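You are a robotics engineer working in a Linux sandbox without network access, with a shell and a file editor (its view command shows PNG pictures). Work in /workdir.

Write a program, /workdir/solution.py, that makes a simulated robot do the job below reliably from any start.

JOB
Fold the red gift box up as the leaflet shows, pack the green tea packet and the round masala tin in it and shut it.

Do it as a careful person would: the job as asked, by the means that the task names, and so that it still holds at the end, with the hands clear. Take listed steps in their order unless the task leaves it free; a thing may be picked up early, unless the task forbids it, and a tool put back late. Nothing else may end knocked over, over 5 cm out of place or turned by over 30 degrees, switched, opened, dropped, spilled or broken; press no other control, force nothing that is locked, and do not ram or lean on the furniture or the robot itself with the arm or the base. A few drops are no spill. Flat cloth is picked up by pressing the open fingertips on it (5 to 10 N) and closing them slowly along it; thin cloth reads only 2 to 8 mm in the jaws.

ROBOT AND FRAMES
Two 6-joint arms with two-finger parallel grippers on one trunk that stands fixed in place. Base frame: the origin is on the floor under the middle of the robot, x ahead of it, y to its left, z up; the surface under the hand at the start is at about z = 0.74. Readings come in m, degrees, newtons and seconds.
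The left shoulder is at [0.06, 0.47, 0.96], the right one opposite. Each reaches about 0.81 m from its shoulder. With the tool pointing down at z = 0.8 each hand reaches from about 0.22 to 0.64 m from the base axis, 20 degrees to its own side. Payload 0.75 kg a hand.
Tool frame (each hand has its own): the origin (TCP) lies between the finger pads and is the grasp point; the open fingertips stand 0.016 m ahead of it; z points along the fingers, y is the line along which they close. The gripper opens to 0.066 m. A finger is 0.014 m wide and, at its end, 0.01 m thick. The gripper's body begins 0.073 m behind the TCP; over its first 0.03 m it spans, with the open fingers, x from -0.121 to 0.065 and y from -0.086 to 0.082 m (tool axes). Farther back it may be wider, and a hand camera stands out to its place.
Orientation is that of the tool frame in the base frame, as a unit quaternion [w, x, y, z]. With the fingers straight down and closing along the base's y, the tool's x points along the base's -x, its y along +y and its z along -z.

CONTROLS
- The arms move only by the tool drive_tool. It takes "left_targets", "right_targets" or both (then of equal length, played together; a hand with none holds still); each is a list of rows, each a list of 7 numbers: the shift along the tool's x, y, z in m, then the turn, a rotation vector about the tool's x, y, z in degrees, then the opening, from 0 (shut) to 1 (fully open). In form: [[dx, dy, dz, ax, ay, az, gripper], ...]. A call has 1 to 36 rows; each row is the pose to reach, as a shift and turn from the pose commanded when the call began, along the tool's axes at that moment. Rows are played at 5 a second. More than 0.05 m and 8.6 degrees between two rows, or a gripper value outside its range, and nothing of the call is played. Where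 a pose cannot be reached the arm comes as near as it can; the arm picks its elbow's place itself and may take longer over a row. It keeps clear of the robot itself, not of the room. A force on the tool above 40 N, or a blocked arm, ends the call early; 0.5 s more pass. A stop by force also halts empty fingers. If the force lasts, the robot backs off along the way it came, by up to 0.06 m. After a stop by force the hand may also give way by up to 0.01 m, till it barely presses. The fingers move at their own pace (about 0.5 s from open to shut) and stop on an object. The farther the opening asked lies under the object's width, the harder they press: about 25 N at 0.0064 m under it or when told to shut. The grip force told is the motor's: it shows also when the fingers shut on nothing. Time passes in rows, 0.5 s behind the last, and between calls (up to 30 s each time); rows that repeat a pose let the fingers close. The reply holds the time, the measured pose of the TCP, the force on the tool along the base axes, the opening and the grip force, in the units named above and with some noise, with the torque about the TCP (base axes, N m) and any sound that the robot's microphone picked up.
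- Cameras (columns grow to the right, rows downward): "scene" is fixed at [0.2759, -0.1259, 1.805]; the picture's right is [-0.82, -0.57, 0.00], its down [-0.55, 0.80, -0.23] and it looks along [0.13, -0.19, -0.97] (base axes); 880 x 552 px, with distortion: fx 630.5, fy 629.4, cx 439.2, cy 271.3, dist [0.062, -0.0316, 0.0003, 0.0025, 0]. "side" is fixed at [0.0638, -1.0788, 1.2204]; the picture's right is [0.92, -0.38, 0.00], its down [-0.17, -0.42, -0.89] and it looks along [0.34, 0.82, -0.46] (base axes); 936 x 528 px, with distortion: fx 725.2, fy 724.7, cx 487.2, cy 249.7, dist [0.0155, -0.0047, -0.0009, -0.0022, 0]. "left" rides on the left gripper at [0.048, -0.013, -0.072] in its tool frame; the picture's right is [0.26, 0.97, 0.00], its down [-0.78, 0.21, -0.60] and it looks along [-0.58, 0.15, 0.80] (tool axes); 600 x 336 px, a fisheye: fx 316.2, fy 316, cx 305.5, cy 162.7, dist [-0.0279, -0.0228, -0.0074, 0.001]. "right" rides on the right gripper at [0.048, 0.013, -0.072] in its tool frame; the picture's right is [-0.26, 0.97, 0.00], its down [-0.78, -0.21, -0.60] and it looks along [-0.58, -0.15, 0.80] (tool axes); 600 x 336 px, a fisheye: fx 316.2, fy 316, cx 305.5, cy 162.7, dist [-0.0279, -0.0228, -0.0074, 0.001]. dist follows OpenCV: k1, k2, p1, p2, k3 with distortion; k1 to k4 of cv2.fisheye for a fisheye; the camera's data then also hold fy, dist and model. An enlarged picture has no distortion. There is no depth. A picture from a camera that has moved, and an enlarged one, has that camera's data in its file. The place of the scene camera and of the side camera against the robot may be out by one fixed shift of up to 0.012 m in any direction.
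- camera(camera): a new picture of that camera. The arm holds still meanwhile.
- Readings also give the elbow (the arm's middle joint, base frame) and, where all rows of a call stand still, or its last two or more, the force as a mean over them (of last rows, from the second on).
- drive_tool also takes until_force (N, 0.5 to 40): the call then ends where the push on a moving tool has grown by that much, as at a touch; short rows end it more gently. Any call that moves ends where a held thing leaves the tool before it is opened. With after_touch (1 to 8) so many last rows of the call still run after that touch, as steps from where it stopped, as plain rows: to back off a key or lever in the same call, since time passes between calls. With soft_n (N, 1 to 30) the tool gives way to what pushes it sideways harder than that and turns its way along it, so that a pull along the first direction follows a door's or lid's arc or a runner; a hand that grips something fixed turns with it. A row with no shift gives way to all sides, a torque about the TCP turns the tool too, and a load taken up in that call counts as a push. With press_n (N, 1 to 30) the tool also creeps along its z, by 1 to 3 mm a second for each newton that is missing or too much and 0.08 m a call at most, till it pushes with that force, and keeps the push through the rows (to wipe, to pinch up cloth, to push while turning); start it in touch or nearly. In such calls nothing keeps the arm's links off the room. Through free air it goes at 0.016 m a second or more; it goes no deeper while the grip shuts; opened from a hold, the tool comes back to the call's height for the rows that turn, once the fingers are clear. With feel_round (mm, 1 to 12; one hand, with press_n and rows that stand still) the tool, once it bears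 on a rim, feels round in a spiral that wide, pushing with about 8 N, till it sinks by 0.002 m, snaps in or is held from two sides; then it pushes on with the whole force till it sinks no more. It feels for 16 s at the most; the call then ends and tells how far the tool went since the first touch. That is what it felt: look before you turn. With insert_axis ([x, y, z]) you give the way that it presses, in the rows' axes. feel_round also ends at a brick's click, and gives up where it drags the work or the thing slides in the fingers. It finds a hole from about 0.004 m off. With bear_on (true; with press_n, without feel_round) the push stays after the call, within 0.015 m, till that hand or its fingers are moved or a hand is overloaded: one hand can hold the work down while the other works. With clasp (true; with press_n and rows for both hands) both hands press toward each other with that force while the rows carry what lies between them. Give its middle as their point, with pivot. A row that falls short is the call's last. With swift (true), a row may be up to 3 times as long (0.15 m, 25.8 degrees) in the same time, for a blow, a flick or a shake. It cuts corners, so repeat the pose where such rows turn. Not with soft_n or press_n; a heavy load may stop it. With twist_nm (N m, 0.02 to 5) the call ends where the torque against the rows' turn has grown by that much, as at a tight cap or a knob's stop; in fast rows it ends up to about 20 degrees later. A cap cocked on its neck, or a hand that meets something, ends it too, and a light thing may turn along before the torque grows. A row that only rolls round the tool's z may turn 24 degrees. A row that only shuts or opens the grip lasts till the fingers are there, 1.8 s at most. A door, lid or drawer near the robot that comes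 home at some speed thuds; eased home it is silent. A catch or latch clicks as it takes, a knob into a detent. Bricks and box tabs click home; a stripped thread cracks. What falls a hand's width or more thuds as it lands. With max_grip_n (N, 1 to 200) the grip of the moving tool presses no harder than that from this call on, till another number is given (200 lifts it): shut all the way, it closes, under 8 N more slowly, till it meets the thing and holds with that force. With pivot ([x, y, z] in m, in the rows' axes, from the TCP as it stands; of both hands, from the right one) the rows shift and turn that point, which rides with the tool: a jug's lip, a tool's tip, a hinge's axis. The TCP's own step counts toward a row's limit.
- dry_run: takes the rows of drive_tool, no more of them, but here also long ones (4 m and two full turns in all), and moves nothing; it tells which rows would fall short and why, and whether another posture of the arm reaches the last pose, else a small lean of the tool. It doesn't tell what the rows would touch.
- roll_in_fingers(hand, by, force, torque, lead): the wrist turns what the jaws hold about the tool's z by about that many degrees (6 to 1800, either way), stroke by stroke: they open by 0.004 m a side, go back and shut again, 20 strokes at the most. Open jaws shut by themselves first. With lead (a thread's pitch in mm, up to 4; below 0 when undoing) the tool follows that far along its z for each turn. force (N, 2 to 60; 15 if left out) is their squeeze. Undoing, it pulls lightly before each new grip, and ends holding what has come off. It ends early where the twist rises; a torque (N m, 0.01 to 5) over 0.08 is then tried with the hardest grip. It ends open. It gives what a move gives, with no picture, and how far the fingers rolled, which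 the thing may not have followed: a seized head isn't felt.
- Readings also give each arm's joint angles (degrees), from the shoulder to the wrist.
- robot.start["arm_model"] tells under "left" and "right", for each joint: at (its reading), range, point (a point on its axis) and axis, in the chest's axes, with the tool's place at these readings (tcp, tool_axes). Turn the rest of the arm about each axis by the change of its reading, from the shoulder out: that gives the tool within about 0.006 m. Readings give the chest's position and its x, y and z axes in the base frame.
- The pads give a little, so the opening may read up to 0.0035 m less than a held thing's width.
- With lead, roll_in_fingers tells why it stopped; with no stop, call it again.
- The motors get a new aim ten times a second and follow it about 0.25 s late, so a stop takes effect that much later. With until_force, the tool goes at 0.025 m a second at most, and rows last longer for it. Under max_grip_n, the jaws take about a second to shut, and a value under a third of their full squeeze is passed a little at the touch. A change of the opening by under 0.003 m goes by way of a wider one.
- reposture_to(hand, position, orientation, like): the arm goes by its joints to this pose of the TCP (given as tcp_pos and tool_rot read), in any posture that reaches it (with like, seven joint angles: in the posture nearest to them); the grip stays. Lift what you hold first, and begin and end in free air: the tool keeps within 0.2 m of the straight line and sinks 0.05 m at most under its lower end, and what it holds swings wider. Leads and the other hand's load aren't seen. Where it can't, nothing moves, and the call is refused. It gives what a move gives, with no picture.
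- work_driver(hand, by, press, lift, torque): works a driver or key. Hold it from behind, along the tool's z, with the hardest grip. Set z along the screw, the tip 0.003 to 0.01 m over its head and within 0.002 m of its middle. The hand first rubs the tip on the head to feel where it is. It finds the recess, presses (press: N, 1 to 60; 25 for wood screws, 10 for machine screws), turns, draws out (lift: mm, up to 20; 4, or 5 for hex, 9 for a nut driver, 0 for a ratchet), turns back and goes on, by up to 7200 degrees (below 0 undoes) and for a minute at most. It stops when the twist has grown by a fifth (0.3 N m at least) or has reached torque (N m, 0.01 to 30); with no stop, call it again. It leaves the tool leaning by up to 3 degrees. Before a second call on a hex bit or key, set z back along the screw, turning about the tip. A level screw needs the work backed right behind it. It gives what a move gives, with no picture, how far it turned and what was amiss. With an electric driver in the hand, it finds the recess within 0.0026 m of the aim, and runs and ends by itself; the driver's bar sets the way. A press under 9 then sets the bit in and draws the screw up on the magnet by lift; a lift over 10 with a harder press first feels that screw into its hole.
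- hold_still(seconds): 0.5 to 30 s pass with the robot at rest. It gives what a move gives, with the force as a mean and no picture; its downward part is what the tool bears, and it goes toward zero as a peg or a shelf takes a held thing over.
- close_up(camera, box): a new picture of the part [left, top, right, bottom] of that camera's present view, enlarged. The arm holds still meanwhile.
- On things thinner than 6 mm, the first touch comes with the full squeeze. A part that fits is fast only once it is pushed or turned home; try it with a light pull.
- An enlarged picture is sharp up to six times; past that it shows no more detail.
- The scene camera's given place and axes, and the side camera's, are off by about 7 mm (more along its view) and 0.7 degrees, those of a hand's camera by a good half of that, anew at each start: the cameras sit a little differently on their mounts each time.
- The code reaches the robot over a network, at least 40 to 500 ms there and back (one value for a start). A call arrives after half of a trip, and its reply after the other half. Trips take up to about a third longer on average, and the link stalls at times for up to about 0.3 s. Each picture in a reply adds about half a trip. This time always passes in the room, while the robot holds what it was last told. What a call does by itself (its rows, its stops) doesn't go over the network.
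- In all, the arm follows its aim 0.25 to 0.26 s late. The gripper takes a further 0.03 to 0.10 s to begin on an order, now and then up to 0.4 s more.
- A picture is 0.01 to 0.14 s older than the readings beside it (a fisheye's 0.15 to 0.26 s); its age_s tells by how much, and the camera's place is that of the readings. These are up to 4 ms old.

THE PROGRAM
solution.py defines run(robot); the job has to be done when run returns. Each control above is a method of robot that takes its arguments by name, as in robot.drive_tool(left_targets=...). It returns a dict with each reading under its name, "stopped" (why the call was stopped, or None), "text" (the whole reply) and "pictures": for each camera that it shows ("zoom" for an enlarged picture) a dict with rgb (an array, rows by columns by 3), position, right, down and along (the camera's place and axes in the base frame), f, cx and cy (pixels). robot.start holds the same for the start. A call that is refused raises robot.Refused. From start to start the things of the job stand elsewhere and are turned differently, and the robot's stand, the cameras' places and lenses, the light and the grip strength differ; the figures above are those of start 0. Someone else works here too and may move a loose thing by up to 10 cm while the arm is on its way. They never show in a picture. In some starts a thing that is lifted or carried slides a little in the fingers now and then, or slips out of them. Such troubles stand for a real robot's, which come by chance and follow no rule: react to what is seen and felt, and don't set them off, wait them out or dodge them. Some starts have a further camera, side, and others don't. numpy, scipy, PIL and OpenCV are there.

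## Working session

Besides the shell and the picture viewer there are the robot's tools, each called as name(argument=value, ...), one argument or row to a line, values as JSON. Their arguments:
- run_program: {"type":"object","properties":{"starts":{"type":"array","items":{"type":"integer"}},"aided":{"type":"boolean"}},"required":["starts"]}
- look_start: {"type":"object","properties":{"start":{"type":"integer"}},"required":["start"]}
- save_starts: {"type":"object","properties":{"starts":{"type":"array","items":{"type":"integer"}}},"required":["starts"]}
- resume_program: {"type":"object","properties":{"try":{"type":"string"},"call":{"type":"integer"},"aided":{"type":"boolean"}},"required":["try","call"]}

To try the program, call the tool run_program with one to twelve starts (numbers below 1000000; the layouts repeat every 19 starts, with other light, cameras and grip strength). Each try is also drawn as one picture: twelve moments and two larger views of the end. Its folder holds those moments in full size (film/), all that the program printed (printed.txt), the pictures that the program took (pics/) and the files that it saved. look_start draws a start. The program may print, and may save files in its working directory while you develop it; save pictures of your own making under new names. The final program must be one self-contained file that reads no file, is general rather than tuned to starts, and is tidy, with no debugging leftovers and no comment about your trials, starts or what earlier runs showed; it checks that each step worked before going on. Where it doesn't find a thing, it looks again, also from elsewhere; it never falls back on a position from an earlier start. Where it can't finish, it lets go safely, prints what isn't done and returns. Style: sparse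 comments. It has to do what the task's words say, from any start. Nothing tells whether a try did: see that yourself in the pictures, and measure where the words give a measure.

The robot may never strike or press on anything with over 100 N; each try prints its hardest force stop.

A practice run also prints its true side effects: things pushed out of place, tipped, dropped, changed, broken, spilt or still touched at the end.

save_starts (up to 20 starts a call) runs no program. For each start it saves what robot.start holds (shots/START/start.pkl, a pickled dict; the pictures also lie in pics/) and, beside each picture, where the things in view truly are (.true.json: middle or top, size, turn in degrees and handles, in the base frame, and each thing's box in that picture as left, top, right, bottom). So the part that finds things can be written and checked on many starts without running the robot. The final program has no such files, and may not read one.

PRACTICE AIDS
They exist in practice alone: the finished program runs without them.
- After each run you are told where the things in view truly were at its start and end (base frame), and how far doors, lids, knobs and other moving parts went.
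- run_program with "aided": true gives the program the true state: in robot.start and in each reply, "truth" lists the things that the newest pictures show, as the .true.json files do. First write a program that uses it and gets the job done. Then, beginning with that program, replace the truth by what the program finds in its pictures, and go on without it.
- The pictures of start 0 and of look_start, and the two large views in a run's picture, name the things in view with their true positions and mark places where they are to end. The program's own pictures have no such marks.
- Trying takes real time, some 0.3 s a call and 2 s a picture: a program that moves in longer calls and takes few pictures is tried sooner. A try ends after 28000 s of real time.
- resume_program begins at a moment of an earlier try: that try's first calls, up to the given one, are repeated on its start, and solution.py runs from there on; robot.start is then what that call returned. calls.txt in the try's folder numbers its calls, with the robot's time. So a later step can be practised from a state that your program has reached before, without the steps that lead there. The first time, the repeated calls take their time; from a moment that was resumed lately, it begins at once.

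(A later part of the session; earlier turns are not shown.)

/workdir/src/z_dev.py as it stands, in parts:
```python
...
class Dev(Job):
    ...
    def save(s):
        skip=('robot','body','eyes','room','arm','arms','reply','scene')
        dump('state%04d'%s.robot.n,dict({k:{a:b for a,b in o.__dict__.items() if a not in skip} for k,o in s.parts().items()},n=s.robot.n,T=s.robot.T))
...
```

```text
truly, at the end (base frame, m): red gift box middle [0.386, -0.141, 0.747], turned -96.0 degrees; green tea packet middle [0.398, -0.118, 0.756], turned 174.0 degrees; red gift box inside top [0.39, -0.141, 0.748], turned -96.0 degrees; round masala tin middle [0.4, -0.182, 0.756], turned 80.0 degrees; red gift box right wall top middle [0.378, -0.224, 0.805], turned to 88.4 degrees (shut 90.0, open 0.0); red gift box right front ear middle [0.346, -0.221, 0.775], turned to 89.5 degrees (shut 90.0, open 0.0); red gift box right outer wall middle [0.378, -0.226, 0.776], turned to 89.5 degrees (shut 90.0, open 0.0); red gift box right inner wall middle [0.378, -0.221, 0.777], turned to 90.9 degrees (shut 90.0, open 0.0); red gift box right lid wing middle [0.384, -0.218, 0.781], turned to 90.0 degrees (shut 90.0, open 0.0); red gift box right back ear middle [0.412, -0.227, 0.776], turned to 89.5 degrees (shut 90.0, open 0.0); red gift box lid middle [0.392, -0.141, 0.803], turned to 96.6 degrees (shut 90.0, open 0.0); red gift box front wall middle [0.33, -0.135, 0.776], turned to 88.9 degrees (shut 90.0, open 0.0); red gift box tuck flap middle [0.335, -0.136, 0.775], turned to 82.5 degrees (shut 90.0, open 0.0); red gift box back wall middle [0.444, -0.146, 0.776], turned to 85.6 degrees (shut 90.0, open 0.0); grey work board middle [0.453, -0.164, 0.743], turned -89.0 degrees
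truly, parts that move: red gift box back wall turns from 90 (shut) to 0 (open) degrees: -0 at the start, -0.2 to 145.7 on the way, 85.6 at the end; red gift box lid turns from 90 (shut) to 0 (open) degrees: -0 at the start, -1.4 to 96.6 on the way, 96.6 at the end; red gift box right back ear turns from 90 (shut) to 0 (open) degrees: 0 at the start, -26.6 to 150.9 on the way, 89.5 at the end; red gift box right lid wing turns from 90 (shut) to 0 (open) degrees: 0 at the start, 0 to 159.9 on the way, 90 at the end; red gift box right outer wall turns from 90 (shut) to 0 (open) degrees: 0 at the start, -0.1 to 90.3 on the way, 89.5 at the end; red gift box left back ear turns from 90 (shut) to 0 (open) degrees: 0 at the start, -11 to 147.1 on the way, 89.5 at the end; red gift box left lid wing turns from 90 (shut) to 0 (open) degrees: 0 at the start, 0 to 159.7 on the way, 92.3 at the end; red gift box tuck flap turns from 90 (shut) to 0 (open) degrees: -0 at the start, -0 to 119.6 on the way, 82.5 at the end

start 206: the program ran to its end; ended at 1612 s after 805 calls; force stops 0; side effects: none; picture: runs/100_start206/film.png
truly, at the start (base frame, m): red gift box middle [0.384, -0.132, 0.747], turned -90.0 degrees; green tea packet middle [0.448, 0.246, 0.754], turned 20.0 degrees; red gift box inside top [0.388, -0.132, 0.748], turned -90.0 degrees; round masala tin middle [0.346, 0.259, 0.754], turned 31.0 degrees; red gift box left inner wall middle [0.384, 0.045, 0.747], turned to -0.0 degrees (shut 90.0, open 0.0); red gift box left wall top middle [0.384, 0.014, 0.747], turned to -0.0 degrees (shut 90.0, open 0.0); red gift box left outer wall middle [0.384, -0.017, 0.747], turned to 0.0 degrees (shut 90.0, open 0.0); red gift box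 front wall middle [0.299, -0.132, 0.747], turned to 0.0 degrees (shut 90.0, open 0.0); red gift box left front ear middle [0.301, -0.024, 0.747], turned to -0.0 degrees (shut 90.0, open 0.0); red gift box left back ear middle [0.467, -0.024, 0.747], turned to 0.0 degrees (shut 90.0, open 0.0); red gift box right front ear middle [0.301, -0.24, 0.747], turned to -0.0 degrees (shut 90.0, open 0.0); red gift box right outer wall middle [0.384, -0.247, 0.747], turned to 0.0 degrees (shut 90.0, open 0.0); red gift box right wall top middle [0.384, -0.278, 0.747], turned to -0.0 degrees (shut 90.0, open 0.0); grey work board middle [0.457, -0.132, 0.743], turned -90.0 degrees; red gift box back wall middle [0.469, -0.132, 0.747], turned to -0.0 degrees (shut 90.0, open 0.0); red gift box right inner wall middle [0.384, -0.309, 0.747], turned to -0.0 degrees (shut 90.0, open 0.0)
truly, at the end (base frame, m): red gift box middle [0.382, -0.16, 0.747], turned -89.0 degrees; green tea packet middle [0.388, -0.136, 0.756], turned -180.0 degrees; red gift box inside top [0.386, -0.16, 0.748], turned -89.0 degrees; round masala tin middle [0.402, -0.2, 0.756], turned 154.0 degrees; red gift box right wall top middle [0.384, -0.243, 0.805], turned to 88.1 degrees (shut 90.0, open 0.0); red gift box right front ear middle [0.352, -0.244, 0.774], turned to 89.5 degrees (shut 90.0, open 0.0); red gift box right outer wall middle [0.384, -0.246, 0.776], turned to 89.5 degrees (shut 90.0, open 0.0); red gift box right inner wall middle [0.384, -0.241, 0.777], turned to 91.2 degrees (shut 90.0, open 0.0); red gift box right lid wing middle [0.388, -0.236, 0.781], turned to 92.4 degrees (shut 90.0, open 0.0); red gift box right back ear middle [0.417, -0.243, 0.776], turned to 89.5 degrees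 (shut 90.0, open 0.0); red gift box lid middle [0.388, -0.16, 0.803], turned to 96.7 degrees (shut 90.0, open 0.0); red gift box front wall middle [0.326, -0.16, 0.776], turned to 90.0 degrees (shut 90.0, open 0.0); red gift box tuck flap middle [0.331, -0.16, 0.775], turned to 82.3 degrees (shut 90.0, open 0.0); red gift box back wall middle [0.441, -0.159, 0.776], turned to 85.4 degrees (shut 90.0, open 0.0)
truly, parts that move: red gift box left inner wall turns from 90 (shut) to 0 (open) degrees: -0 at the start, -0 to 107.6 on the way, 91.1 at the end; red gift box left wall top turns from 90 (shut) to 0 (open) degrees: -0 at the start, -1 to 95.5 on the way, 88.2 at the end; red gift box left outer wall turns from 90 (shut) to 0 (open) degrees: 0 at the start, -0.2 to 90 on the way, 89.5 at the end; red gift box front wall turns from 90 (shut) to 0 (open) degrees: 0 at the start, -0.4 to 145.8 on the way, 90 at the end; red gift box left front ear turns from 90 (shut) to 0 (open) degrees: -0 at the start, -10.4 to 152.3 on the way, 89.5 at the end; red gift box left back ear turns from 90 (shut) to 0 (open) degrees: 0 at the start, -11.7 to 144 on the way, 89.5 at the end; red gift box right front ear turns from 90 (shut) to 0 (open) degrees: -0 at the start, -27.6 to 151.5 on the way, 89.5 at the end; red gift box right outer wall turns from 90 (shut) to 0 (open) degrees: 0 at the start, -0.1 to 89.9 on the way, 89.5 at the end

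start 207: the program ran to its end; ended at 1618 s after 764 calls; force stops 0; side effects: none; picture: runs/100_start207/film.png
truly, at the start (base frame, m): red gift box middle [0.391, -0.117, 0.747], turned -97.0 degrees; green tea packet middle [0.513, 0.208, 0.754], turned 26.0 degrees; red gift box inside top [0.395, -0.117, 0.748], turned -97.0 degrees; round masala tin middle [0.313, 0.237, 0.754], turned -161.0 degrees; red gift box front wall middle [0.307, -0.107, 0.747], turned to 0.0 degrees (shut 90.0, open 0.0); red gift box right front ear middle [0.296, -0.215, 0.747], turned to -0.0 degrees (shut 90.0, open 0.0); red gift box right outer wall middle [0.378, -0.231, 0.747], turned to 0.0 degrees (shut 90.0, open 0.0); red gift box left inner wall middle [0.411, 0.059, 0.747], turned to -0.0 degrees (shut 90.0, open 0.0); red gift box right wall top middle [0.374, -0.262, 0.747], turned to -0.0 degrees (shut 90.0, open 0.0); red gift box left wall top middle [0.408, 0.028, 0.747], turned to -0.0 degrees (shut 90.0, open 0.0); red gift box left front ear middle [0.32, 0.0, 0.747], turned to -0.0 degrees (shut 90.0, open 0.0); red gift box back wall middle [0.476, -0.127, 0.747], turned to -0.0 degrees (shut 90.0, open 0.0); red gift box left outer wall middle [0.404, -0.003, 0.747], turned to 0.0 degrees (shut 90.0, open 0.0); red gift box right inner wall middle [0.371, -0.293, 0.747], turned to -0.0 degrees (shut 90.0, open 0.0); red gift box right back ear middle [0.462, -0.234, 0.747], turned to 0.0 degrees (shut 90.0, open 0.0); grey work board middle [0.457, -0.032, 0.743], turned -90.0 degrees
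truly, at the end (base frame, m): red gift box middle [0.381, -0.162, 0.747], turned -87.0 degrees; green tea packet middle [0.385, -0.137, 0.756], turned -175.0 degrees; red gift box inside top [0.385, -0.161, 0.748], turned -87.0 degrees; round masala tin middle [0.399, -0.202, 0.756], turned -47.0 degrees; red gift box right wall top middle [0.386, -0.245, 0.805], turned to 90.4 degrees (shut 90.0, open 0.0); red gift box right front ear middle [0.355, -0.247, 0.774], turned to 89.5 degrees (shut 90.0, open 0.0); red gift box right outer wall middle [0.386, -0.248, 0.776], turned to 89.5 degrees (shut 90.0, open 0.0); red gift box right inner wall middle [0.386, -0.242, 0.776], turned to 88.9 degrees (shut 90.0, open 0.0); red gift box right lid wing middle [0.39, -0.238, 0.781], turned to 92.2 degrees (shut 90.0, open 0.0); red gift box right back ear middle [0.419, -0.243, 0.776], turned to 89.5 degrees (shut 90.0, open 0.0); red gift box lid middle [0.386, -0.161, 0.803], turned to 96.1 degrees (shut 90.0, open 0.0); red gift box front wall middle [0.325, -0.165, 0.776], turned to 90.2 degrees (shut 90.0, open 0.0); red gift box tuck flap middle [0.329, -0.165, 0.775], turned to 83.0 degrees (shut 90.0, open 0.0); red gift box back wall middle [0.439, -0.158, 0.776], turned to 86.1 degrees (shut 90.0, open 0.0)
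truly, parts that move: red gift box front wall turns from 90 (shut) to 0 (open) degrees: 0 at the start, -0.6 to 145.6 on the way, 90.2 at the end; red gift box right front ear turns from 90 (shut) to 0 (open) degrees: -0 at the start, -27.9 to 152 on the way, 89.5 at the end; red gift box right outer wall turns from 90 (shut) to 0 (open) degrees: 0 at the start, -0.1 to 90.1 on the way, 89.5 at the end; red gift box left inner wall turns from 90 (shut) to 0 (open) degrees: -0 at the start, -0 to 107.3 on the way, 91.8 at the end; red gift box right wall top turns from 90 (shut) to 0 (open) degrees: -0 at the start, -0.6 to 95.1 on the way, 90.4 at the end; red gift box left wall top turns from 90 (shut) to 0 (open) degrees: -0 at the start, -0 to 88.5 on the way, 87.5 at the end; red gift box left front ear turns from 90 (shut) to 0 (open) degrees: -0 at the start, -9.8 to 152.1 on the way, 89.5 at the end; red gift box back wall turns from 90 (shut) to 0 (open) degrees: -0 at the start, -0.1 to 145.6 on the way, 86.1 at the end

start 208: the program ran to its end; ended at 1590 s after 799 calls; force stops 0; side effects: none; picture: runs/100_start208/film.png
truly, at the start (base frame, m): red gift box middle [0.384, -0.132, 0.747], turned -90.0 degrees; green tea packet middle [0.296, 0.219, 0.754], turned 112.0 degrees; red gift box inside top [0.388, -0.132, 0.748], turned -90.0 degrees; round masala tin middle [0.542, 0.13, 0.754], turned -76.0 degrees; red gift box front wall middle [0.299, -0.132, 0.747], turned to 0.0 degrees (shut 90.0, open 0.0); red gift box right front ear middle [0.301, -0.24, 0.747], turned to -0.0 degrees (shut 90.0, open 0.0); red gift box right outer wall middle [0.384, -0.247, 0.747], turned to 0.0 degrees (shut 90.0,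 open 0.0); red gift box left front ear middle [0.301, -0.024, 0.747], turned to -0.0 degrees (shut 90.0, open 0.0); red gift box left outer wall middle [0.384, -0.017, 0.747], turned to 0.0 degrees (shut 90.0, open 0.0); grey work board middle [0.457, -0.132, 0.743], turned -90.0 degrees; red gift box right wall top middle [0.384, -0.278, 0.747], turned to -0.0 degrees (shut 90.0, open 0.0); red gift box back wall middle [0.469, -0.132, 0.747], turned to -0.0 degrees (shut 90.0, open 0.0); red gift box left wall top middle [0.384, 0.014, 0.747], turned to -0.0 degrees (shut 90.0, open 0.0); red gift box right back ear middle [0.467, -0.24, 0.747], turned to 0.0 degrees (shut 90.0, open 0.0); red gift box right inner wall middle [0.384, -0.309, 0.747], turned to -0.0 degrees (shut 90.0, open 0.0); red gift box left back ear middle [0.467, -0.024, 0.747], turned to 0.0 degrees (shut 90.0, open 0.0)
truly, at the end (base frame, m): red gift box middle [0.381, -0.14, 0.747], turned -95.0 degrees; green tea packet middle [0.388, -0.116, 0.756], turned 174.0 degrees; red gift box inside top [0.385, -0.141, 0.748], turned -95.0 degrees; round masala tin middle [0.398, -0.183, 0.756], turned -14.0 degrees; red gift box right wall top middle [0.373, -0.224, 0.805], turned to 87.8 degrees (shut 90.0, open 0.0); red gift box right front ear middle [0.342, -0.221, 0.775], turned to 89.5 degrees (shut 90.0, open 0.0); red gift box right outer wall middle [0.373, -0.226, 0.776], turned to 89.5 degrees (shut 90.0, open 0.0); red gift box right inner wall middle [0.373, -0.221, 0.777], turned to 91.5 degrees (shut 90.0, open 0.0); red gift box right lid wing middle [0.377, -0.217, 0.781], turned to 92.6 degrees (shut 90.0, open 0.0); red gift box right back ear middle [0.406, -0.227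, 0.776], turned to 89.5 degrees (shut 90.0, open 0.0); red gift box lid middle [0.385, -0.141, 0.803], turned to 95.6 degrees (shut 90.0, open 0.0); red gift box front wall middle [0.325, -0.135, 0.776], turned to 89.6 degrees (shut 90.0, open 0.0); red gift box tuck flap middle [0.329, -0.136, 0.775], turned to 83.5 degrees (shut 90.0, open 0.0); red gift box back wall middle [0.438, -0.146, 0.776], turned to 86.5 degrees (shut 90.0, open 0.0)
truly, parts that move: red gift box front wall turns from 90 (shut) to 0 (open) degrees: 0 at the start, -0.3 to 145.7 on the way, 89.6 at the end; red gift box right front ear turns from 90 (shut) to 0 (open) degrees: -0 at the start, -26.8 to 150.9 on the way, 89.5 at the end; red gift box right outer wall turns from 90 (shut) to 0 (open) degrees: 0 at the start, -0.1 to 89.8 on the way, 89.5 at the end; red gift box left front ear turns from 90 (shut) to 0 (open) degrees: -0 at the start, -10.6 to 151.9 on the way, 89.5 at the end; red gift box left outer wall turns from 90 (shut) to 0 (open) degrees: 0 at the start, -0.1 to 89.8 on the way, 89.5 at the end; red gift box right wall top turns from 90 (shut) to 0 (open) degrees: -0 at the start, -1 to 92.8 on the way, 87.8 at the end; red gift box back wall turns from 90 (shut) to 0 (open) degrees: -0 at the start, -0.2 to 145.7 on the way, 86.5 at the end; red gift box left wall top turns from 90 (shut) to 0 (open) degrees: -0 at the start, -1.1 to 89.6 on the way, 86.8 at the end

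start 209: the program ran to its end; ended at 1797 s after 899 calls; force stops 0; side effects: none; picture: runs/100_start209/film.png
truly, at the start (base frame, m): red gift box middle [0.369, -0.361, 0.747], turned 130.0 degrees; green tea packet middle [0.541, -0.13, 0.754], turned 113.0 degrees; red gift box inside top [0.366, -0.363, 0.748], turned 130.0 degrees; round masala tin middle [0.395, -0.047, 0.754], turned 16.0 degrees; red gift box back wall middle [0.304, -0.416, 0.747], turned to -0.0 degrees (shut 90.0, open 0.0); red gift box lid middle [0.24, -0.47, 0.747], turned to -0.0 degrees (shut 90.0, open 0.0); grey work board middle [0.31, -0.402, 0.743], turned -135.0 degrees; red gift box right inner wall middle [0.255, -0.225, 0.747], turned to -0.0 degrees (shut 90.0, open 0.0); red gift box right back ear middle [0.236, -0.332, 0.747], turned to 0.0 degrees (shut 90.0, open 0.0); red gift box right lid wing middle [0.175, -0.395, 0.747], turned to 0.0 degrees (shut 90.0, open 0.0); red gift box right front ear middle [0.364, -0.224, 0.747], turned to -0.0 degrees (shut 90.0, open 0.0); red gift box right wall top middle [0.275, -0.249, 0.747], turned to -0.0 degrees (shut 90.0, open 0.0); red gift box right outer wall middle [0.295, -0.273, 0.747], turned to 0.0 degrees (shut 90.0, open 0.0); red gift box tuck flap middle [0.179, -0.522, 0.747], turned to -0.0 degrees (shut 90.0, open 0.0); red gift box left back ear middle [0.375, -0.497, 0.747], turned to 0.0 degrees (shut 90.0, open 0.0); red gift box left lid wing middle [0.303, -0.546, 0.747], turned to 0.0 degrees (shut 90.0, open 0.0)
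truly, at the end (base frame, m): red gift box middle [0.4, -0.166, 0.747], turned -95.0 degrees; green tea packet middle [0.414, -0.145, 0.756], turned -5.0 degrees; red gift box inside top [0.404, -0.166, 0.748], turned -95.0 degrees; round masala tin middle [0.419, -0.204, 0.756], turned 46.0 degrees; grey work board middle [0.31, -0.401, 0.743], turned -135.0 degrees; red gift box right wall top middle [0.392, -0.249, 0.805], turned to 88.4 degrees (shut 90.0, open 0.0); red gift box right front ear middle [0.36, -0.246, 0.775], turned to 89.5 degrees (shut 90.0, open 0.0); red gift box right outer wall middle [0.392, -0.251, 0.776], turned to 89.5 degrees (shut 90.0, open 0.0); red gift box right inner wall middle [0.392, -0.246, 0.777], turned to 90.9 degrees (shut 90.0, open 0.0); red gift box right lid wing middle [0.397, -0.243, 0.781], turned to 91.9 degrees (shut 90.0, open 0.0); red gift box right back ear middle [0.425, -0.252, 0.776], turned to 89.5 degrees (shut 90.0, open 0.0); leaflet middle [0.535, -0.663, 0.873], turned -130.0 degrees; red gift box lid middle [0.405, -0.166, 0.803], turned to 96.0 degrees (shut 90.0, open 0.0); red gift box front wall middle [0.343, -0.161, 0.776], turned to 88.4 degrees (shut 90.0, open 0.0); red gift box tuck flap middle [0.348, -0.161, 0.775], turned to 83.1 degrees (shut 90.0, open 0.0); red gift box back wall middle [0.457, -0.171, 0.776], turned to 86.2 degrees (shut 90.0, open 0.0)
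truly, parts that move: red gift box back wall turns from 90 (shut) to 0 (open) degrees: -0 at the start, -0.1 to 145.8 on the way, 86.2 at the end; red gift box lid turns from 90 (shut) to 0 (open) degrees: -0 at the start, -1.4 to 96.1 on the way, 96 at the end; red gift box right inner wall turns from 90 (shut) to 0 (open) degrees: -0 at the start, -0.1 to 104.4 on the way, 90.9 at the end; red gift box right back ear turns from 90 (shut) to 0 (open) degrees: 0 at the start, -27.2 to 148.4 on the way, 89.5 at the end; red gift box right lid wing turns from 90 (shut) to 0 (open) degrees: 0 at the start, 0 to 159.8 on the way, 91.9 at the end; red gift box right front ear turns from 90 (shut) to 0 (open) degrees: -0 at the start, -25.1 to 150.2 on the way, 89.5 at the end; red gift box right wall top turns from 90 (shut) to 0 (open) degrees: -0 at the start, -0.4 to 95.1 on the way, 88.4 at the end; red gift box right outer wall turns from 90 (shut) to 0 (open) degrees: 0 at the start, -0.1 to 90 on the way, 89.5 at the end

start 210: the program ran to its end; ended at 1896 s after 824 calls; force stops 0; side effects: none; picture: runs/100_start210/film.png
truly, at the start (base frame, m): red gift box middle [0.402, -0.178, 0.747], turned -112.0 degrees; green tea packet middle [0.342, 0.217, 0.754], turned -12.0 degrees; red gift box inside top [0.405, -0.179, 0.748], turned -112.0 degrees; round masala tin middle [0.544, 0.171, 0.754], turned 52.0 degrees; red gift box front wall middle [0.323, -0.146, 0.747], turned to 0.0 degrees (shut 90.0, open 0.0); red gift box left front ear middle [0.364, -0.046, 0.747], turned to -0.0 degrees (shut 90.0, open 0.0); red gift box right front ear middle [0.284, -0.247, 0.747], turned to -0.0 degrees (shut 90.0, open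 0.0); red gift box left inner wall middle [0.467, -0.013, 0.747], turned to -0.0 degrees (shut 90.0, open 0.0); red gift box left outer wall middle [0.444, -0.071, 0.747], turned to 0.0 degrees (shut 90.0, open 0.0); red gift box left wall top middle [0.456, -0.042, 0.747], turned to -0.0 degrees (shut 90.0, open 0.0); grey work board middle [0.454, -0.11, 0.743], turned -90.0 degrees; red gift box right outer wall middle [0.359, -0.284, 0.747], turned to 0.0 degrees (shut 90.0, open 0.0); red gift box right wall top middle [0.348, -0.314, 0.747], turned to -0.0 degrees (shut 90.0, open 0.0); red gift box back wall middle [0.481, -0.209, 0.747], turned to -0.0 degrees (shut 90.0, open 0.0); red gift box right inner wall middle [0.336, -0.342, 0.747], turned to -0.0 degrees (shut 90.0, open 0.0); red gift box left back ear middle [0.519, -0.108, 0.747], turned to 0.0 degrees (shut 90.0, open 0.0)
truly, at the end (base frame, m): red gift box middle [0.379, -0.158, 0.747], turned -88.0 degrees; green tea packet middle [0.386, -0.134, 0.756], turned 3.0 degrees; red gift box inside top [0.383, -0.158, 0.748], turned -88.0 degrees; round masala tin middle [0.398, -0.199, 0.756], turned 116.0 degrees; red gift box right wall top middle [0.382, -0.242, 0.805], turned to 88.1 degrees (shut 90.0, open 0.0); red gift box right front ear middle [0.35, -0.243, 0.774], turned to 89.5 degrees (shut 90.0, open 0.0); red gift box right outer wall middle [0.382, -0.244, 0.776], turned to 89.5 degrees (shut 90.0, open 0.0); red gift box right inner wall middle [0.381, -0.239, 0.777], turned to 91.1 degrees (shut 90.0, open 0.0); red gift box right lid wing middle [0.385, -0.235, 0.782], turned to 92.3 degrees (shut 90.0, open 0.0); red gift box right back ear middle [0.415, -0.241, 0.776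], turned to 89.5 degrees (shut 90.0, open 0.0); red gift box lid middle [0.384, -0.158, 0.804], turned to 94.9 degrees (shut 90.0, open 0.0); red gift box tuck flap middle [0.327, -0.16, 0.778], turned to 84.2 degrees (shut 90.0, open 0.0); red gift box front wall middle [0.323, -0.16, 0.776], turned to 89.8 degrees (shut 90.0, open 0.0); red gift box back wall middle [0.437, -0.157, 0.776], turned to 85.8 degrees (shut 90.0, open 0.0)
truly, parts that move: red gift box front wall turns from 90 (shut) to 0 (open) degrees: 0 at the start, 0 to 145.1 on the way, 89.8 at the end; red gift box left front ear turns from 90 (shut) to 0 (open) degrees: -0 at the start, -9.8 to 152 on the way, 89.5 at the end; red gift box right front ear turns from 90 (shut) to 0 (open) degrees: -0 at the start, -24.7 to 151.5 on the way, 89.5 at the end; red gift box left inner wall turns from 90 (shut) to 0 (open) degrees: -0 at the start, -0 to 107.5 on the way, 91 at the end; red gift box left outer wall turns from 90 (shut) to 0 (open) degrees: 0 at the start, -1.2 to 89.8 on the way, 89.5 at the end; red gift box left wall top turns from 90 (shut) to 0 (open) degrees: -0 at the start, -0 to 95.7 on the way, 88.3 at the end; red gift box right outer wall turns from 90 (shut) to 0 (open) degrees: 0 at the start, -0.1 to 90.1 on the way, 89.5 at the end; red gift box right wall top turns from 90 (shut) to 0 (open) degrees: -0 at the start, -0 to 94.2 on the way, 88.1 at the end

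start 211: the program ran to its end; ended at 1685 s after 834 calls; force stops 0; side effects: none; picture: runs/100_start211/film.png
truly, at the start (base frame, m): red gift box middle [0.325, -0.111, 0.747], turned -90.0 degrees; green tea packet middle [0.382, 0.158, 0.754], turned 99.0 degrees; red gift box inside top [0.329, -0.111, 0.748], turned -90.0 degrees; round masala tin middle [0.373, 0.263, 0.754], turned -116.0 degrees; red gift box front wall middle [0.241, -0.112, 0.747], turned to 0.0 degrees (shut 90.0, open 0.0); red gift box left front ear middle [0.242, -0.003, 0.747], turned to -0.0 degrees (shut 90.0, open 0.0); red gift box left outer wall middle [0.325, 0.004, 0.747], turned to 0.0 degrees (shut 90.0, open 0.0); red gift box left wall top middle [0.325, 0.035, 0.747], turned to -0.0 degrees (shut 90.0, open 0.0); grey work board middle [0.398, -0.111, 0.743], turned -90.0 degrees; red gift box back wall middle [0.411, -0.111, 0.747], turned to -0.0 degrees (shut 90.0, open 0.0); red gift box right front ear middle [0.243, -0.22, 0.747], turned to -0.0 degrees (shut 90.0, open 0.0); red gift box left back ear middle [0.408, -0.003, 0.747], turned to 0.0 degrees (shut 90.0, open 0.0); red gift box right outer wall middle [0.326, -0.226, 0.747], turned to 0.0 degrees (shut 90.0, open 0.0); red gift box left inner wall middle [0.325, 0.066, 0.747], turned to -0.0 degrees (shut 90.0, open 0.0); red gift box right wall top middle [0.326, -0.257, 0.747], turned to -0.0 degrees (shut 90.0, open 0.0); red gift box right back ear middle [0.409, -0.219, 0.747], turned to 0.0 degrees (shut 90.0, open 0.0)
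truly, at the end (base frame, m): red gift box middle [0.391, -0.162, 0.747], turned -86.0 degrees; green tea packet middle [0.395, -0.139, 0.756], turned -178.0 degrees; red gift box inside top [0.395, -0.162, 0.748], turned -86.0 degrees; round masala tin middle [0.413, -0.202, 0.756], turned -24.0 degrees; red gift box right wall top middle [0.397, -0.246, 0.805], turned to 87.7 degrees (shut 90.0, open 0.0); red gift box right front ear middle [0.366, -0.248, 0.774], turned to 89.5 degrees (shut 90.0, open 0.0); red gift box right outer wall middle [0.397, -0.248, 0.776], turned to 89.5 degrees (shut 90.0, open 0.0); red gift box right inner wall middle [0.397, -0.243, 0.777], turned to 91.6 degrees (shut 90.0, open 0.0); red gift box right lid wing middle [0.399, -0.238, 0.781], turned to 93.0 degrees (shut 90.0, open 0.0); red gift box right back ear middle [0.429, -0.244, 0.776], turned to 89.5 degrees (shut 90.0, open 0.0); red gift box lid middle [0.395, -0.162, 0.803], turned to 94.9 degrees (shut 90.0, open 0.0); red gift box front wall middle [0.336, -0.166, 0.776], turned to 90.4 degrees (shut 90.0, open 0.0); red gift box tuck flap middle [0.339, -0.166, 0.775], turned to 84.3 degrees (shut 90.0, open 0.0); red gift box back wall middle [0.449, -0.159, 0.776], turned to 87.3 degrees (shut 90.0, open 0.0)
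truly, parts that move: red gift box front wall turns from 90 (shut) to 0 (open) degrees: 0 at the start, 0 to 145.1 on the way, 90.4 at the end; red gift box left front ear turns from 90 (shut) to 0 (open) degrees: -0 at the start, -9.5 to 151.7 on the way, 89.5 at the end; red gift box left outer wall turns from 90 (shut) to 0 (open) degrees: 0 at the start, -0.9 to 89.7 on the way, 89.5 at the end; red gift box left wall top turns from 90 (shut) to 0 (open) degrees: -0 at the start, -1.1 to 97 on the way, 87.7 at the end; red gift box back wall turns from 90 (shut) to 0 (open) degrees: -0 at the start, -0.2 to 145.7 on the way, 87.3 at the end; red gift box right front ear turns from 90 (shut) to 0 (open) degrees: -0 at the start, -24.3 to 152.2 on the way, 89.5 at the end; red gift box left back ear turns from 90 (shut) to 0 (open) degrees: 0 at the start, -10.9 to 146.4 on the way, 89.5 at the end; red gift box right outer wall turns from 90 (shut) to 0 (open) degrees: 0 at the start, -0.1 to 90 on the way, 89.5 at the end
```

View /workdir/runs/100_start202/film.png

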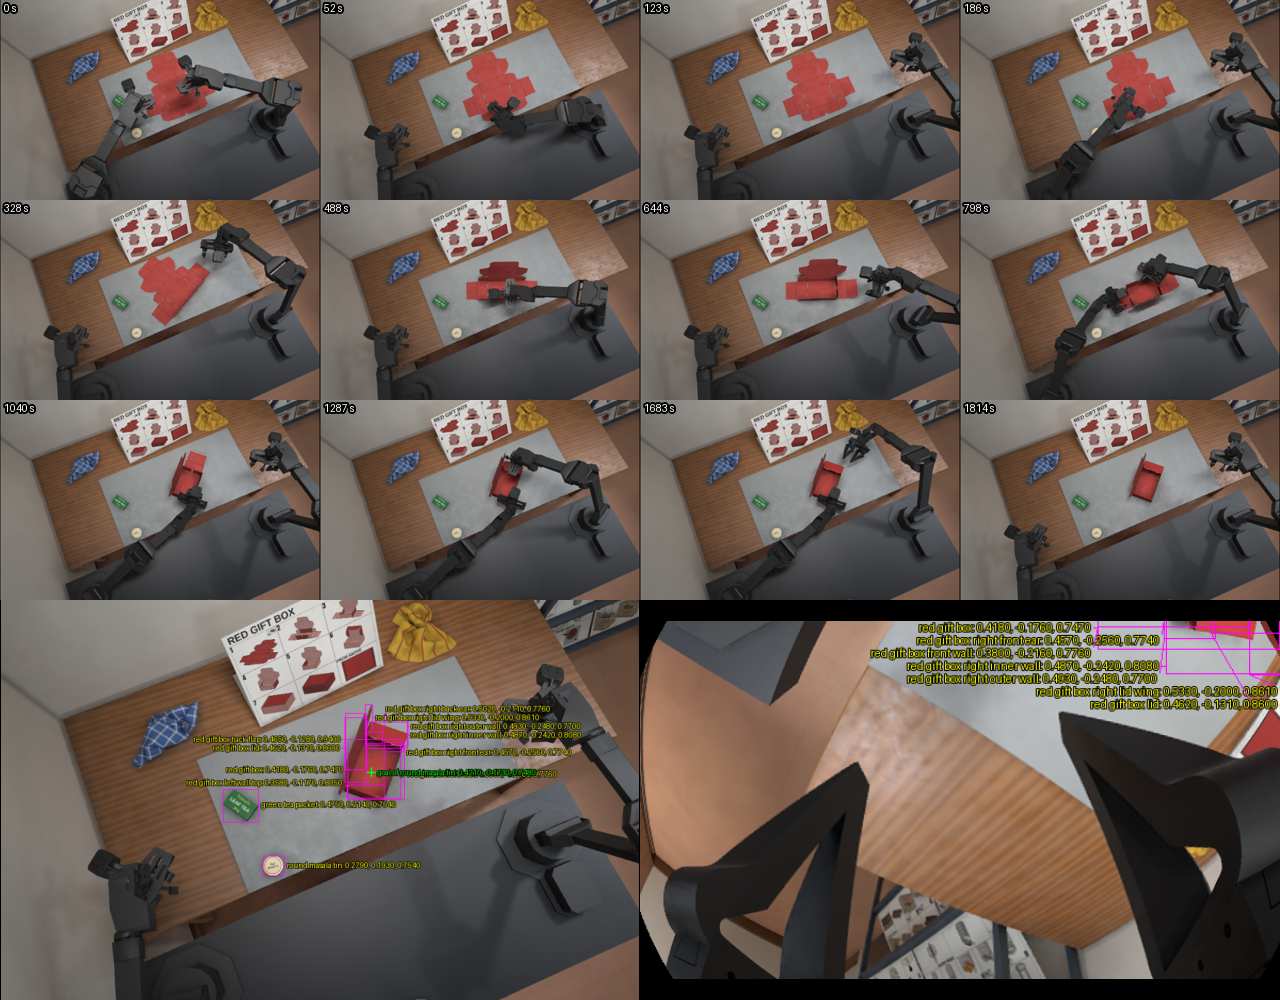

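View /workdir/runs/100_start203/film.png

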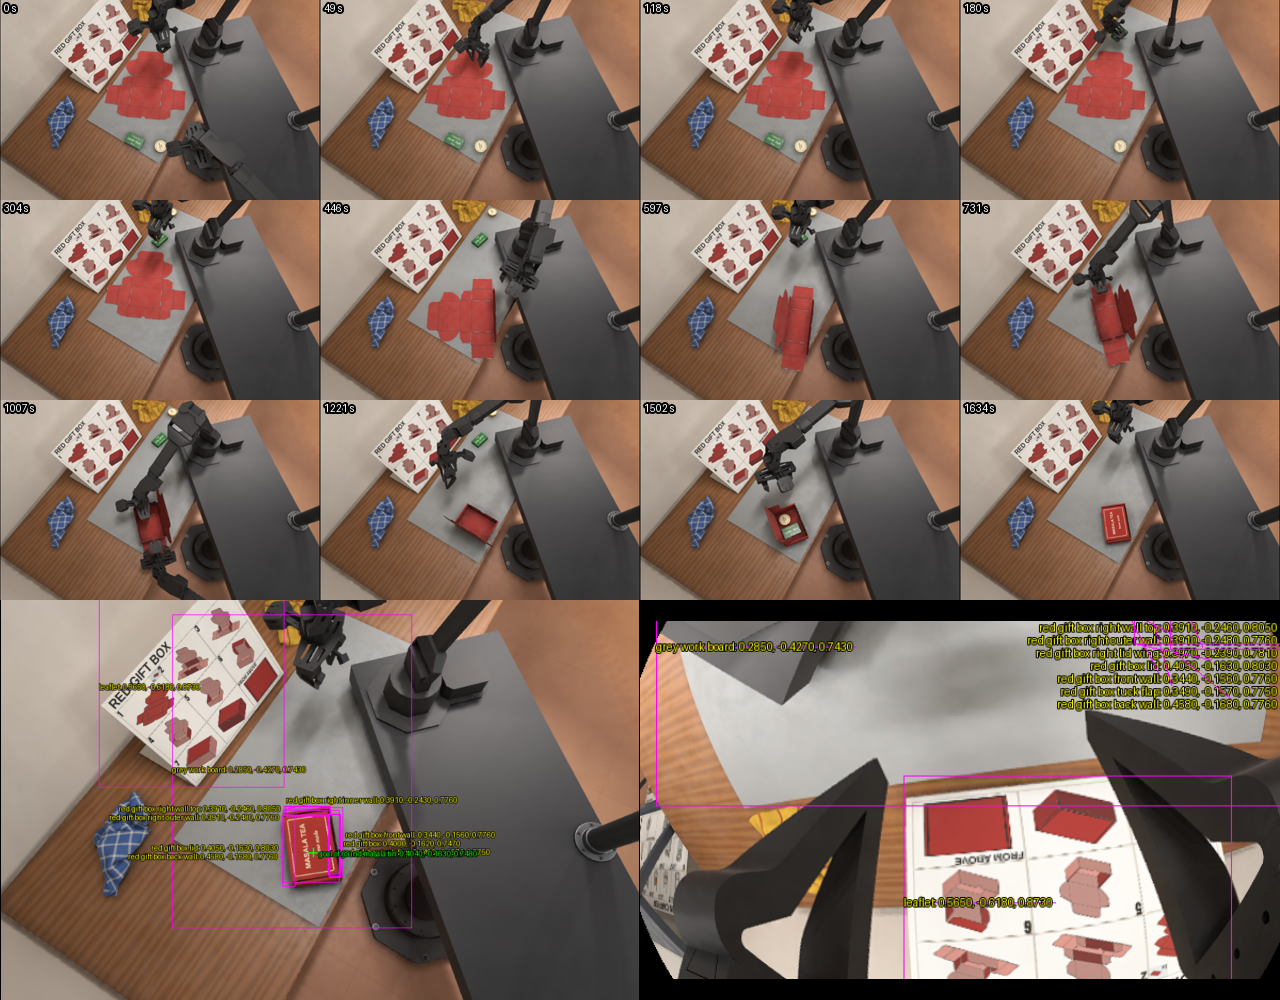

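```bash
cd /workdir; ls runs/100_start202; awk '$1>500' runs/100_start202/calls.txt | awk '{printf "%s:%s:%s ", $1,int($2),substr($4,1,2)}' | fold -w 200; echo; ls runs/100_start202/pics/*.png | tail -95 | xargs -n1 basename | tr '\n' ' '; grep -n "def raise_side_path" -A75 src/d_paths.py
```

```text
calls.txt
film
film.png
pics
printed.txt
solution.py
501:1056:dr 502:1057:dr 503:1058:dr 504:1059:dr 505:1061:dr 506:1062:dr 507:1063:dr 508:1064:dr 509:1069:dr 510:1072:ho 511:1075:dr 512:1079:dr 513:1081:dr 514:1082:ho 515:1083:cl 516:1083:ca 517:1096
:dr 518:1097:ho 519:1097:cl 520:1098:ca 521:1099:dr 522:1100:dr 523:1101:dr 524:1109:dr 525:1110:dr 526:1111:dr 527:1112:dr 528:1116:dr 529:1120:ho 530:1122:dr 531:1126:ho 532:1130:dr 533:1135:dr 534:
1137:ho 535:1137:cl 536:1137:ca 537:1154:dr 538:1156:dr 539:1157:ho 540:1157:cl 541:1158:ca 542:1159:dr 543:1168:dr 544:1170:dr 545:1173:dr 546:1174:dr 547:1175:dr 548:1177:dr 549:1178:dr 550:1181:dr 
551:1182:dr 552:1183:dr 553:1184:dr 554:1185:dr 555:1189:dr 556:1190:dr 557:1195:dr 558:1197:dr 559:1198:ho 560:1199:cl 561:1199:ca 562:1208:dr 563:1209:dr 564:1211:ho 565:1211:cl 566:1212:ca 567:1213
:dr 568:1221:dr 569:1222:dr 570:1225:dr 571:1226:dr 572:1227:dr 573:1229:dr 574:1230:dr 575:1231:dr 576:1234:dr 577:1235:dr 578:1236:dr 579:1239:dr 580:1241:dr 581:1246:dr 582:1248:dr 583:1249:ho 584:
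1249:cl 585:1250:ca 586:1259:dr 587:1261:dr 588:1263:ho 589:1263:cl 590:1263:ca 591:1265:dr 592:1273:dr 593:1274:dr 594:1276:dr 595:1277:dr 596:1278:dr 597:1280:dr 598:1281:dr 599:1284:dr 600:1285:dr 
601:1286:dr 602:1287:dr 603:1289:dr 604:1292:dr 605:1293:dr 606:1298:dr 607:1300:dr 608:1301:ho 609:1302:cl 610:1302:ca 611:1311:dr 612:1313:dr 613:1315:ho 614:1315:cl 615:1315:ca 616:1317:dr 617:1325
:dr 618:1327:dr 619:1330:dr 620:1331:dr 621:1332:dr 622:1334:dr 623:1335:dr 624:1336:dr 625:1339:dr 626:1340:dr 627:1341:dr 628:1342:dr 629:1345:dr 630:1347:dr 631:1352:dr 632:1354:dr 633:1355:ho 634:
1356:cl 635:1356:ca 636:1365:dr 637:1367:dr 638:1368:ho 639:1369:cl 640:1369:ca 641:1370:dr 642:1371:dr 643:1379:dr 644:1381:dr 645:1383:dr 646:1385:dr 647:1386:dr 648:1388:dr 649:1389:dr 650:1391:dr 
651:1393:dr 652:1394:dr 653:1395:dr 654:1396:dr 655:1399:dr 656:1401:dr 657:1406:dr 658:1408:dr 659:1409:ho 660:1409:cl 661:1410:ca 662:1420:dr 663:1422:dr 664:1424:ho 665:1424:cl 666:1424:ca 667:1426
:dr 668:1434:dr 669:1435:dr 670:1437:dr 671:1439:dr 672:1440:dr 673:1441:dr 674:1443:dr 675:1444:dr 676:1446:dr 677:1448:dr 678:1449:dr 679:1452:dr 680:1454:dr 681:1459:dr 682:1461:dr 683:1462:ho 684:
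1462:cl 685:1463:ca 686:1474:dr 687:1476:dr 688:1477:ho 689:1477:cl 690:1478:ca 691:1479:dr 692:1480:dr 693:1489:dr 694:1490:dr 695:1492:dr 696:1494:dr 697:1495:dr 698:1497:dr 699:1498:dr 700:1500:dr 
701:1502:dr 702:1503:dr 703:1504:dr 704:1505:dr 705:1508:dr 706:1510:dr 707:1515:dr 708:1517:dr 709:1518:ho 710:1518:cl 711:1519:ca 712:1530:dr 713:1531:dr 714:1533:ho 715:1533:cl 716:1533:ca 717:1535
:dr 718:1543:dr 719:1544:dr 720:1547:dr 721:1548:dr 722:1549:dr 723:1551:dr 724:1552:dr 725:1554:dr 726:1556:dr 727:1557:dr 728:1558:dr 729:1559:dr 730:1562:dr 731:1564:dr 732:1569:dr 733:1571:dr 734:
1572:ho 735:1572:cl 736:1573:ca 737:1582:dr 738:1584:dr 739:1585:ho 740:1586:cl 741:1586:ca 742:1587:dr 743:1588:dr 744:1589:dr 745:1598:dr 746:1599:dr 747:1601:dr 748:1602:dr 749:1604:dr 750:1605:dr 
751:1607:dr 752:1608:dr 753:1610:dr 754:1612:dr 755:1613:dr 756:1614:dr 757:1615:dr 758:1618:dr 759:1620:dr 760:1625:dr 761:1627:dr 762:1628:ho 763:1628:cl 764:1629:ca 765:1640:dr 766:1641:dr 767:1643
:ho 768:1643:cl 769:1643:ca 770:1645:dr 771:1653:dr 772:1654:dr 773:1656:dr 774:1657:dr 775:1659:dr 776:1660:dr 777:1661:dr 778:1664:dr 779:1666:dr 780:1667:dr 781:1668:dr 782:1669:dr 783:1672:dr 784:
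1674:dr 785:1679:dr 786:1681:dr 787:1682:ho 788:1682:cl 789:1683:ca 790:1692:dr 791:1693:dr 792:1695:ho 793:1695:cl 794:1695:ca 795:1697:dr 796:1698:dr 797:1699:dr 798:1700:dr 799:1708:dr 800:1710:dr 
801:1712:dr 802:1713:dr 803:1714:dr 804:1716:dr 805:1717:dr 806:1718:dr 807:1721:dr 808:1723:dr 809:1724:dr 810:1725:dr 811:1726:dr 812:1729:dr 813:1731:dr 814:1736:dr 815:1738:dr 816:1739:ho 817:1739
:cl 818:1740:ca 819:1750:dr 820:1752:dr 821:1753:ho 822:1754:cl 823:1754:ca 824:1755:dr 825:1764:dr 826:1765:dr 827:1768:dr 828:1769:dr 829:1770:dr 830:1772:dr 831:1773:dr 832:1775:dr 833:1777:dr 834:
1778:dr 835:1779:dr 836:1780:dr 837:1783:dr 838:1785:dr 839:1790:dr 840:1792:dr 841:1793:ho 842:1793:cl 843:1794:ca 844:1803:dr 845:1810:dr 846:1814:dr 
372_zoom.png 373_right.png 378_zoom.png 379_right.png 398_zoom.png 399_right.png 404_zoom.png 405_left.png 414_zoom.png 415_right.png 425_zoom.png 426_right.png 429_zoom.png 430_right.png 441_zoom.png 442_right.png 446_zoom.png 447_right.png 461_zoom.png 462_right.png 466_zoom.png 467_right.png 482_zoom.png 483_right.png 487_zoom.png 488_right.png 497_zoom.png 498_right.png 514_zoom.png 515_right.png 522_zoom.png 523_right.png 524_scene.png 527_zoom.png 528_right.png 538_zoom.png 539_right.png 544_zoom.png 545_left.png 552_zoom.png 553_right.png 568_zoom.png 569_right.png 573_zoom.png 574_right.png 589_zoom.png 590_right.png 595_zoom.png 596_right.png 615_zoom.png 616_right.png 620_zoom.png 621_right.png 640_zoom.png 641_right.png 645_zoom.png 646_right.png 666_zoom.png 667_right.png 671_zoom.png 672_right.png 692_zoom.png 693_right.png 697_zoom.png 698_right.png 718_zoom.png 719_right.png 723_zoom.png 724_right.png 743_zoom.png 744_right.png 748_zoom.png 749_right.png 770_zoom.png 771_right.png 775_zoom.png 776_right.png 795_zoom.png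 796_right.png 800_zoom.png 801_right.png 824_zoom.png 825_right.png 829_zoom.png 830_right.png 849_zoom.png 850_right.png 855_zoom.png 856_right.png 879_zoom.png 880_right.png 884_zoom.png 885_right.png 905_zoom.png 906_right.png 131:def raise_side_path(s, outer, bend):
132-    """Shut fingers push the side's free edge up."""
133-    def under(outer, bend, off=1):
134-        a, (x, z) = max(outer + bend, 65), side_edge(outer, bend)
135-        depth = min(14, (z - 11) / sind(a))
136-        return by_corner(s, x - depth * cosd(a) + off, z - depth * sind(a), 25)
137-
138-    arc = [under(outer + 3, bend + 8)] + [under(a, bend + 12) for a in np.linspace(outer, 70, 7)[1:]]
139-    return {"enter": [raised(under(outer, bend, 18), 50), under(outer, bend, 12)],
140-            "raise": [under(outer, bend)] + arc,
141-            "leave": [under(55, bend + 6), by_corner(s, 195, 90, 25)]}
142-
143-
144-def break_rim_path(s, outer, bend):
145-    """The fingers pinch the inner wall as deep as the rim, so that only the crease beyond the rim can bend."""
146-    skew, y = (18, -24) if s > 0 else (0, -10)
147-
148-    def pinch(outer, a, opening=0, short=1.5):
149-        x, z = V(86, 1) + 57.9 * V(cosd(outer), sind(outer)) + (short + 7 * sind(skew)) * V(cosd(a), sind(a))
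150-        return (V(s * x, y, z), aimed(Y * sind(skew) - V(s * cosd(a), 0, sind(a)) * cosd(skew), -s * Y), opening, 0)
151-
152-    entry, loose, rest = pinch(outer, max(outer + bend, 50), 30, 8), pinch(38, 50, 7), pinch(48, 112)
153-    return {"enter": [backed(entry, 66), entry, (*loose[:2], 14, 0), loose],
154-            "bend": opened(loose, 0, 0, 0, 0) + [pinch(*w) for w in ((30, 75), (23, 100), (19, 119))],
155-            "raise": [pinch(*w) for w in ((40, 120), (60, 121), (72, 122), (82, 122))],
156-            "leave": [pinch(64, 116), rest] + opened(rest, 8, 16, 28, 28) + [backed(*opened(rest, 28), 72)]}
157-
158-
159-def prop_path(s, offset=20):
160-    """Shut fingers nudge the lid from behind, since the back wall stands straighter when it has come from inside."""
161-    behind, upright = (by_side(s, 116, 126, 32, y=y) for y in (78 + offset, 59))
162-    return {"enter": [backed(behind, 45), behind], "push": [upright] * 3 + [behind], "leave": [backed(behind, 60)]}
163-
164-
165-def roll_side_path(s, outer, bend):
166-    """One finger rolls the inner wall over while the other backs the outer wall; then both squeeze."""
167-    def inner(x, z, lean, opening=66):
168-        return by_side(s, x + opening / 2 * cosd(lean), z - opening / 2 * sind(lean), lean, opening)
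169-
170-    def between(x, z, lean, outer=88.5):
171-        return inner(x, z, lean, (outer - x) / cosd(lean))
172-
173-    over = ((62, 66, 28, 102), (58, 65, 28, 93), (52, 63, 28), (48, 50, 14), (50, 35, 0), (53, 22, 0, 88), (58, 14, 0, 88), (64, 12, 0, 87), (68, 12, 0, 87))
174-    x = max(side_edge(outer, bend)[0], 50 + 58 * cosd(outer)) + 24
175-    return {"enter": [inner(x, 125, 28)],
176-            "roll": [inner(x + 2, 84, 28), inner(x - 6, 70, 28), inner(102, 68, 28), inner(82, 69, 28), inner(62, 67, 28)] + [between(*w) for w in over],
177-            "squeeze": [by_side(s, 83.6 - max(g - 7, 0) / 2, 12, 0, g) for g in (14, 10, 6, 0, 0, 0, 0, 0)],
178-            "leave": opened(by_side(s, 83.6, 12), 12, 24, 24) + [by_side(s, 83.6, 82, 0, 24)]}
179-
180-
181-def press_side_path(s):
182-    top = by_side(s, 83.6, 60, y=-5)
183-    return {"enter": [raised(top, 24), raised(top, 6)],
184-            "press": pushed(top, 0, 0, 6, 6, 12, 12, 18, 18, 24, 24, 24),
185-            "leave": [*pushed(top, 12, 0), raised(top, 30)]}
186-
187-
188-def pin_path(s, tilt=40, bearing=0, sign=1):
189-    """Open fingertips press the flat side wall on the board."""
190-    back = V(s * cosd(bearing), -sind(bearing), 0)
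191-    point = (V(s * 116, bearing / 3, 2 + 7 * sind(tilt)), aimed(-back * sind(tilt) - Z * cosd(tilt), sign * back), 66, 0)
192-    return {"enter": [raised(backed(point, 40), 20), raised(point, 8)],
193-            "hold": pushed(point, 0, 0, 7, 14, 14),
194-            "leave": [point, raised(point, 15), raised(backed(point, 50), 30)]}
195-
196-
197-def clamp_path(s, tilt=50, sign=1):
198-    """The fingers pinch the front wall from the side and press it on the board."""
199-    point = (V(s * 30, -57, 42.5), aimed(V(-s * sind(tilt), 0, -cosd(tilt)), sign * s * X), 30, 0)
200-    return {"enter": [raised(point, 45), point],
201-            "hold": opened(point, 15, 0, 0, 0, 0) + [(*point[:2], 0, n) for n in (5, 10, 10)],
202-            "leave": opened(point, 0, 15, 30, 30) + [raised(point, 45)]}
203-
204-
205-def holds(s, angles):
206-    """Ways for a hand to hold the box from side s."""
```

```bash
cd /workdir; python3 - <<'E'
from PIL import Image
d='runs/100_start202/pics/'
fs=['568_zoom','569_right','589_zoom','590_right','595_zoom','596_right','615_zoom','616_right','620_zoom','621_right']
o=Image.new('RGB',(1400,5*400))
for k,f in enumerate(fs): o.paste(Image.open(d+f+'.png').convert('RGB').resize((700,400)),(700*(k%2),400*(k//2)))
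o.save('/tmp/a.png')
E
ls runs/100_start202/film
```

```text
00_0s.png
01_52s.png
02_123s.png
03_186s.png
04_328s.png
05_488s.png
06_644s.png
07_798s.png
08_1040s.png
09_1287s.png
10_1683s.png
11_1814s.png
```

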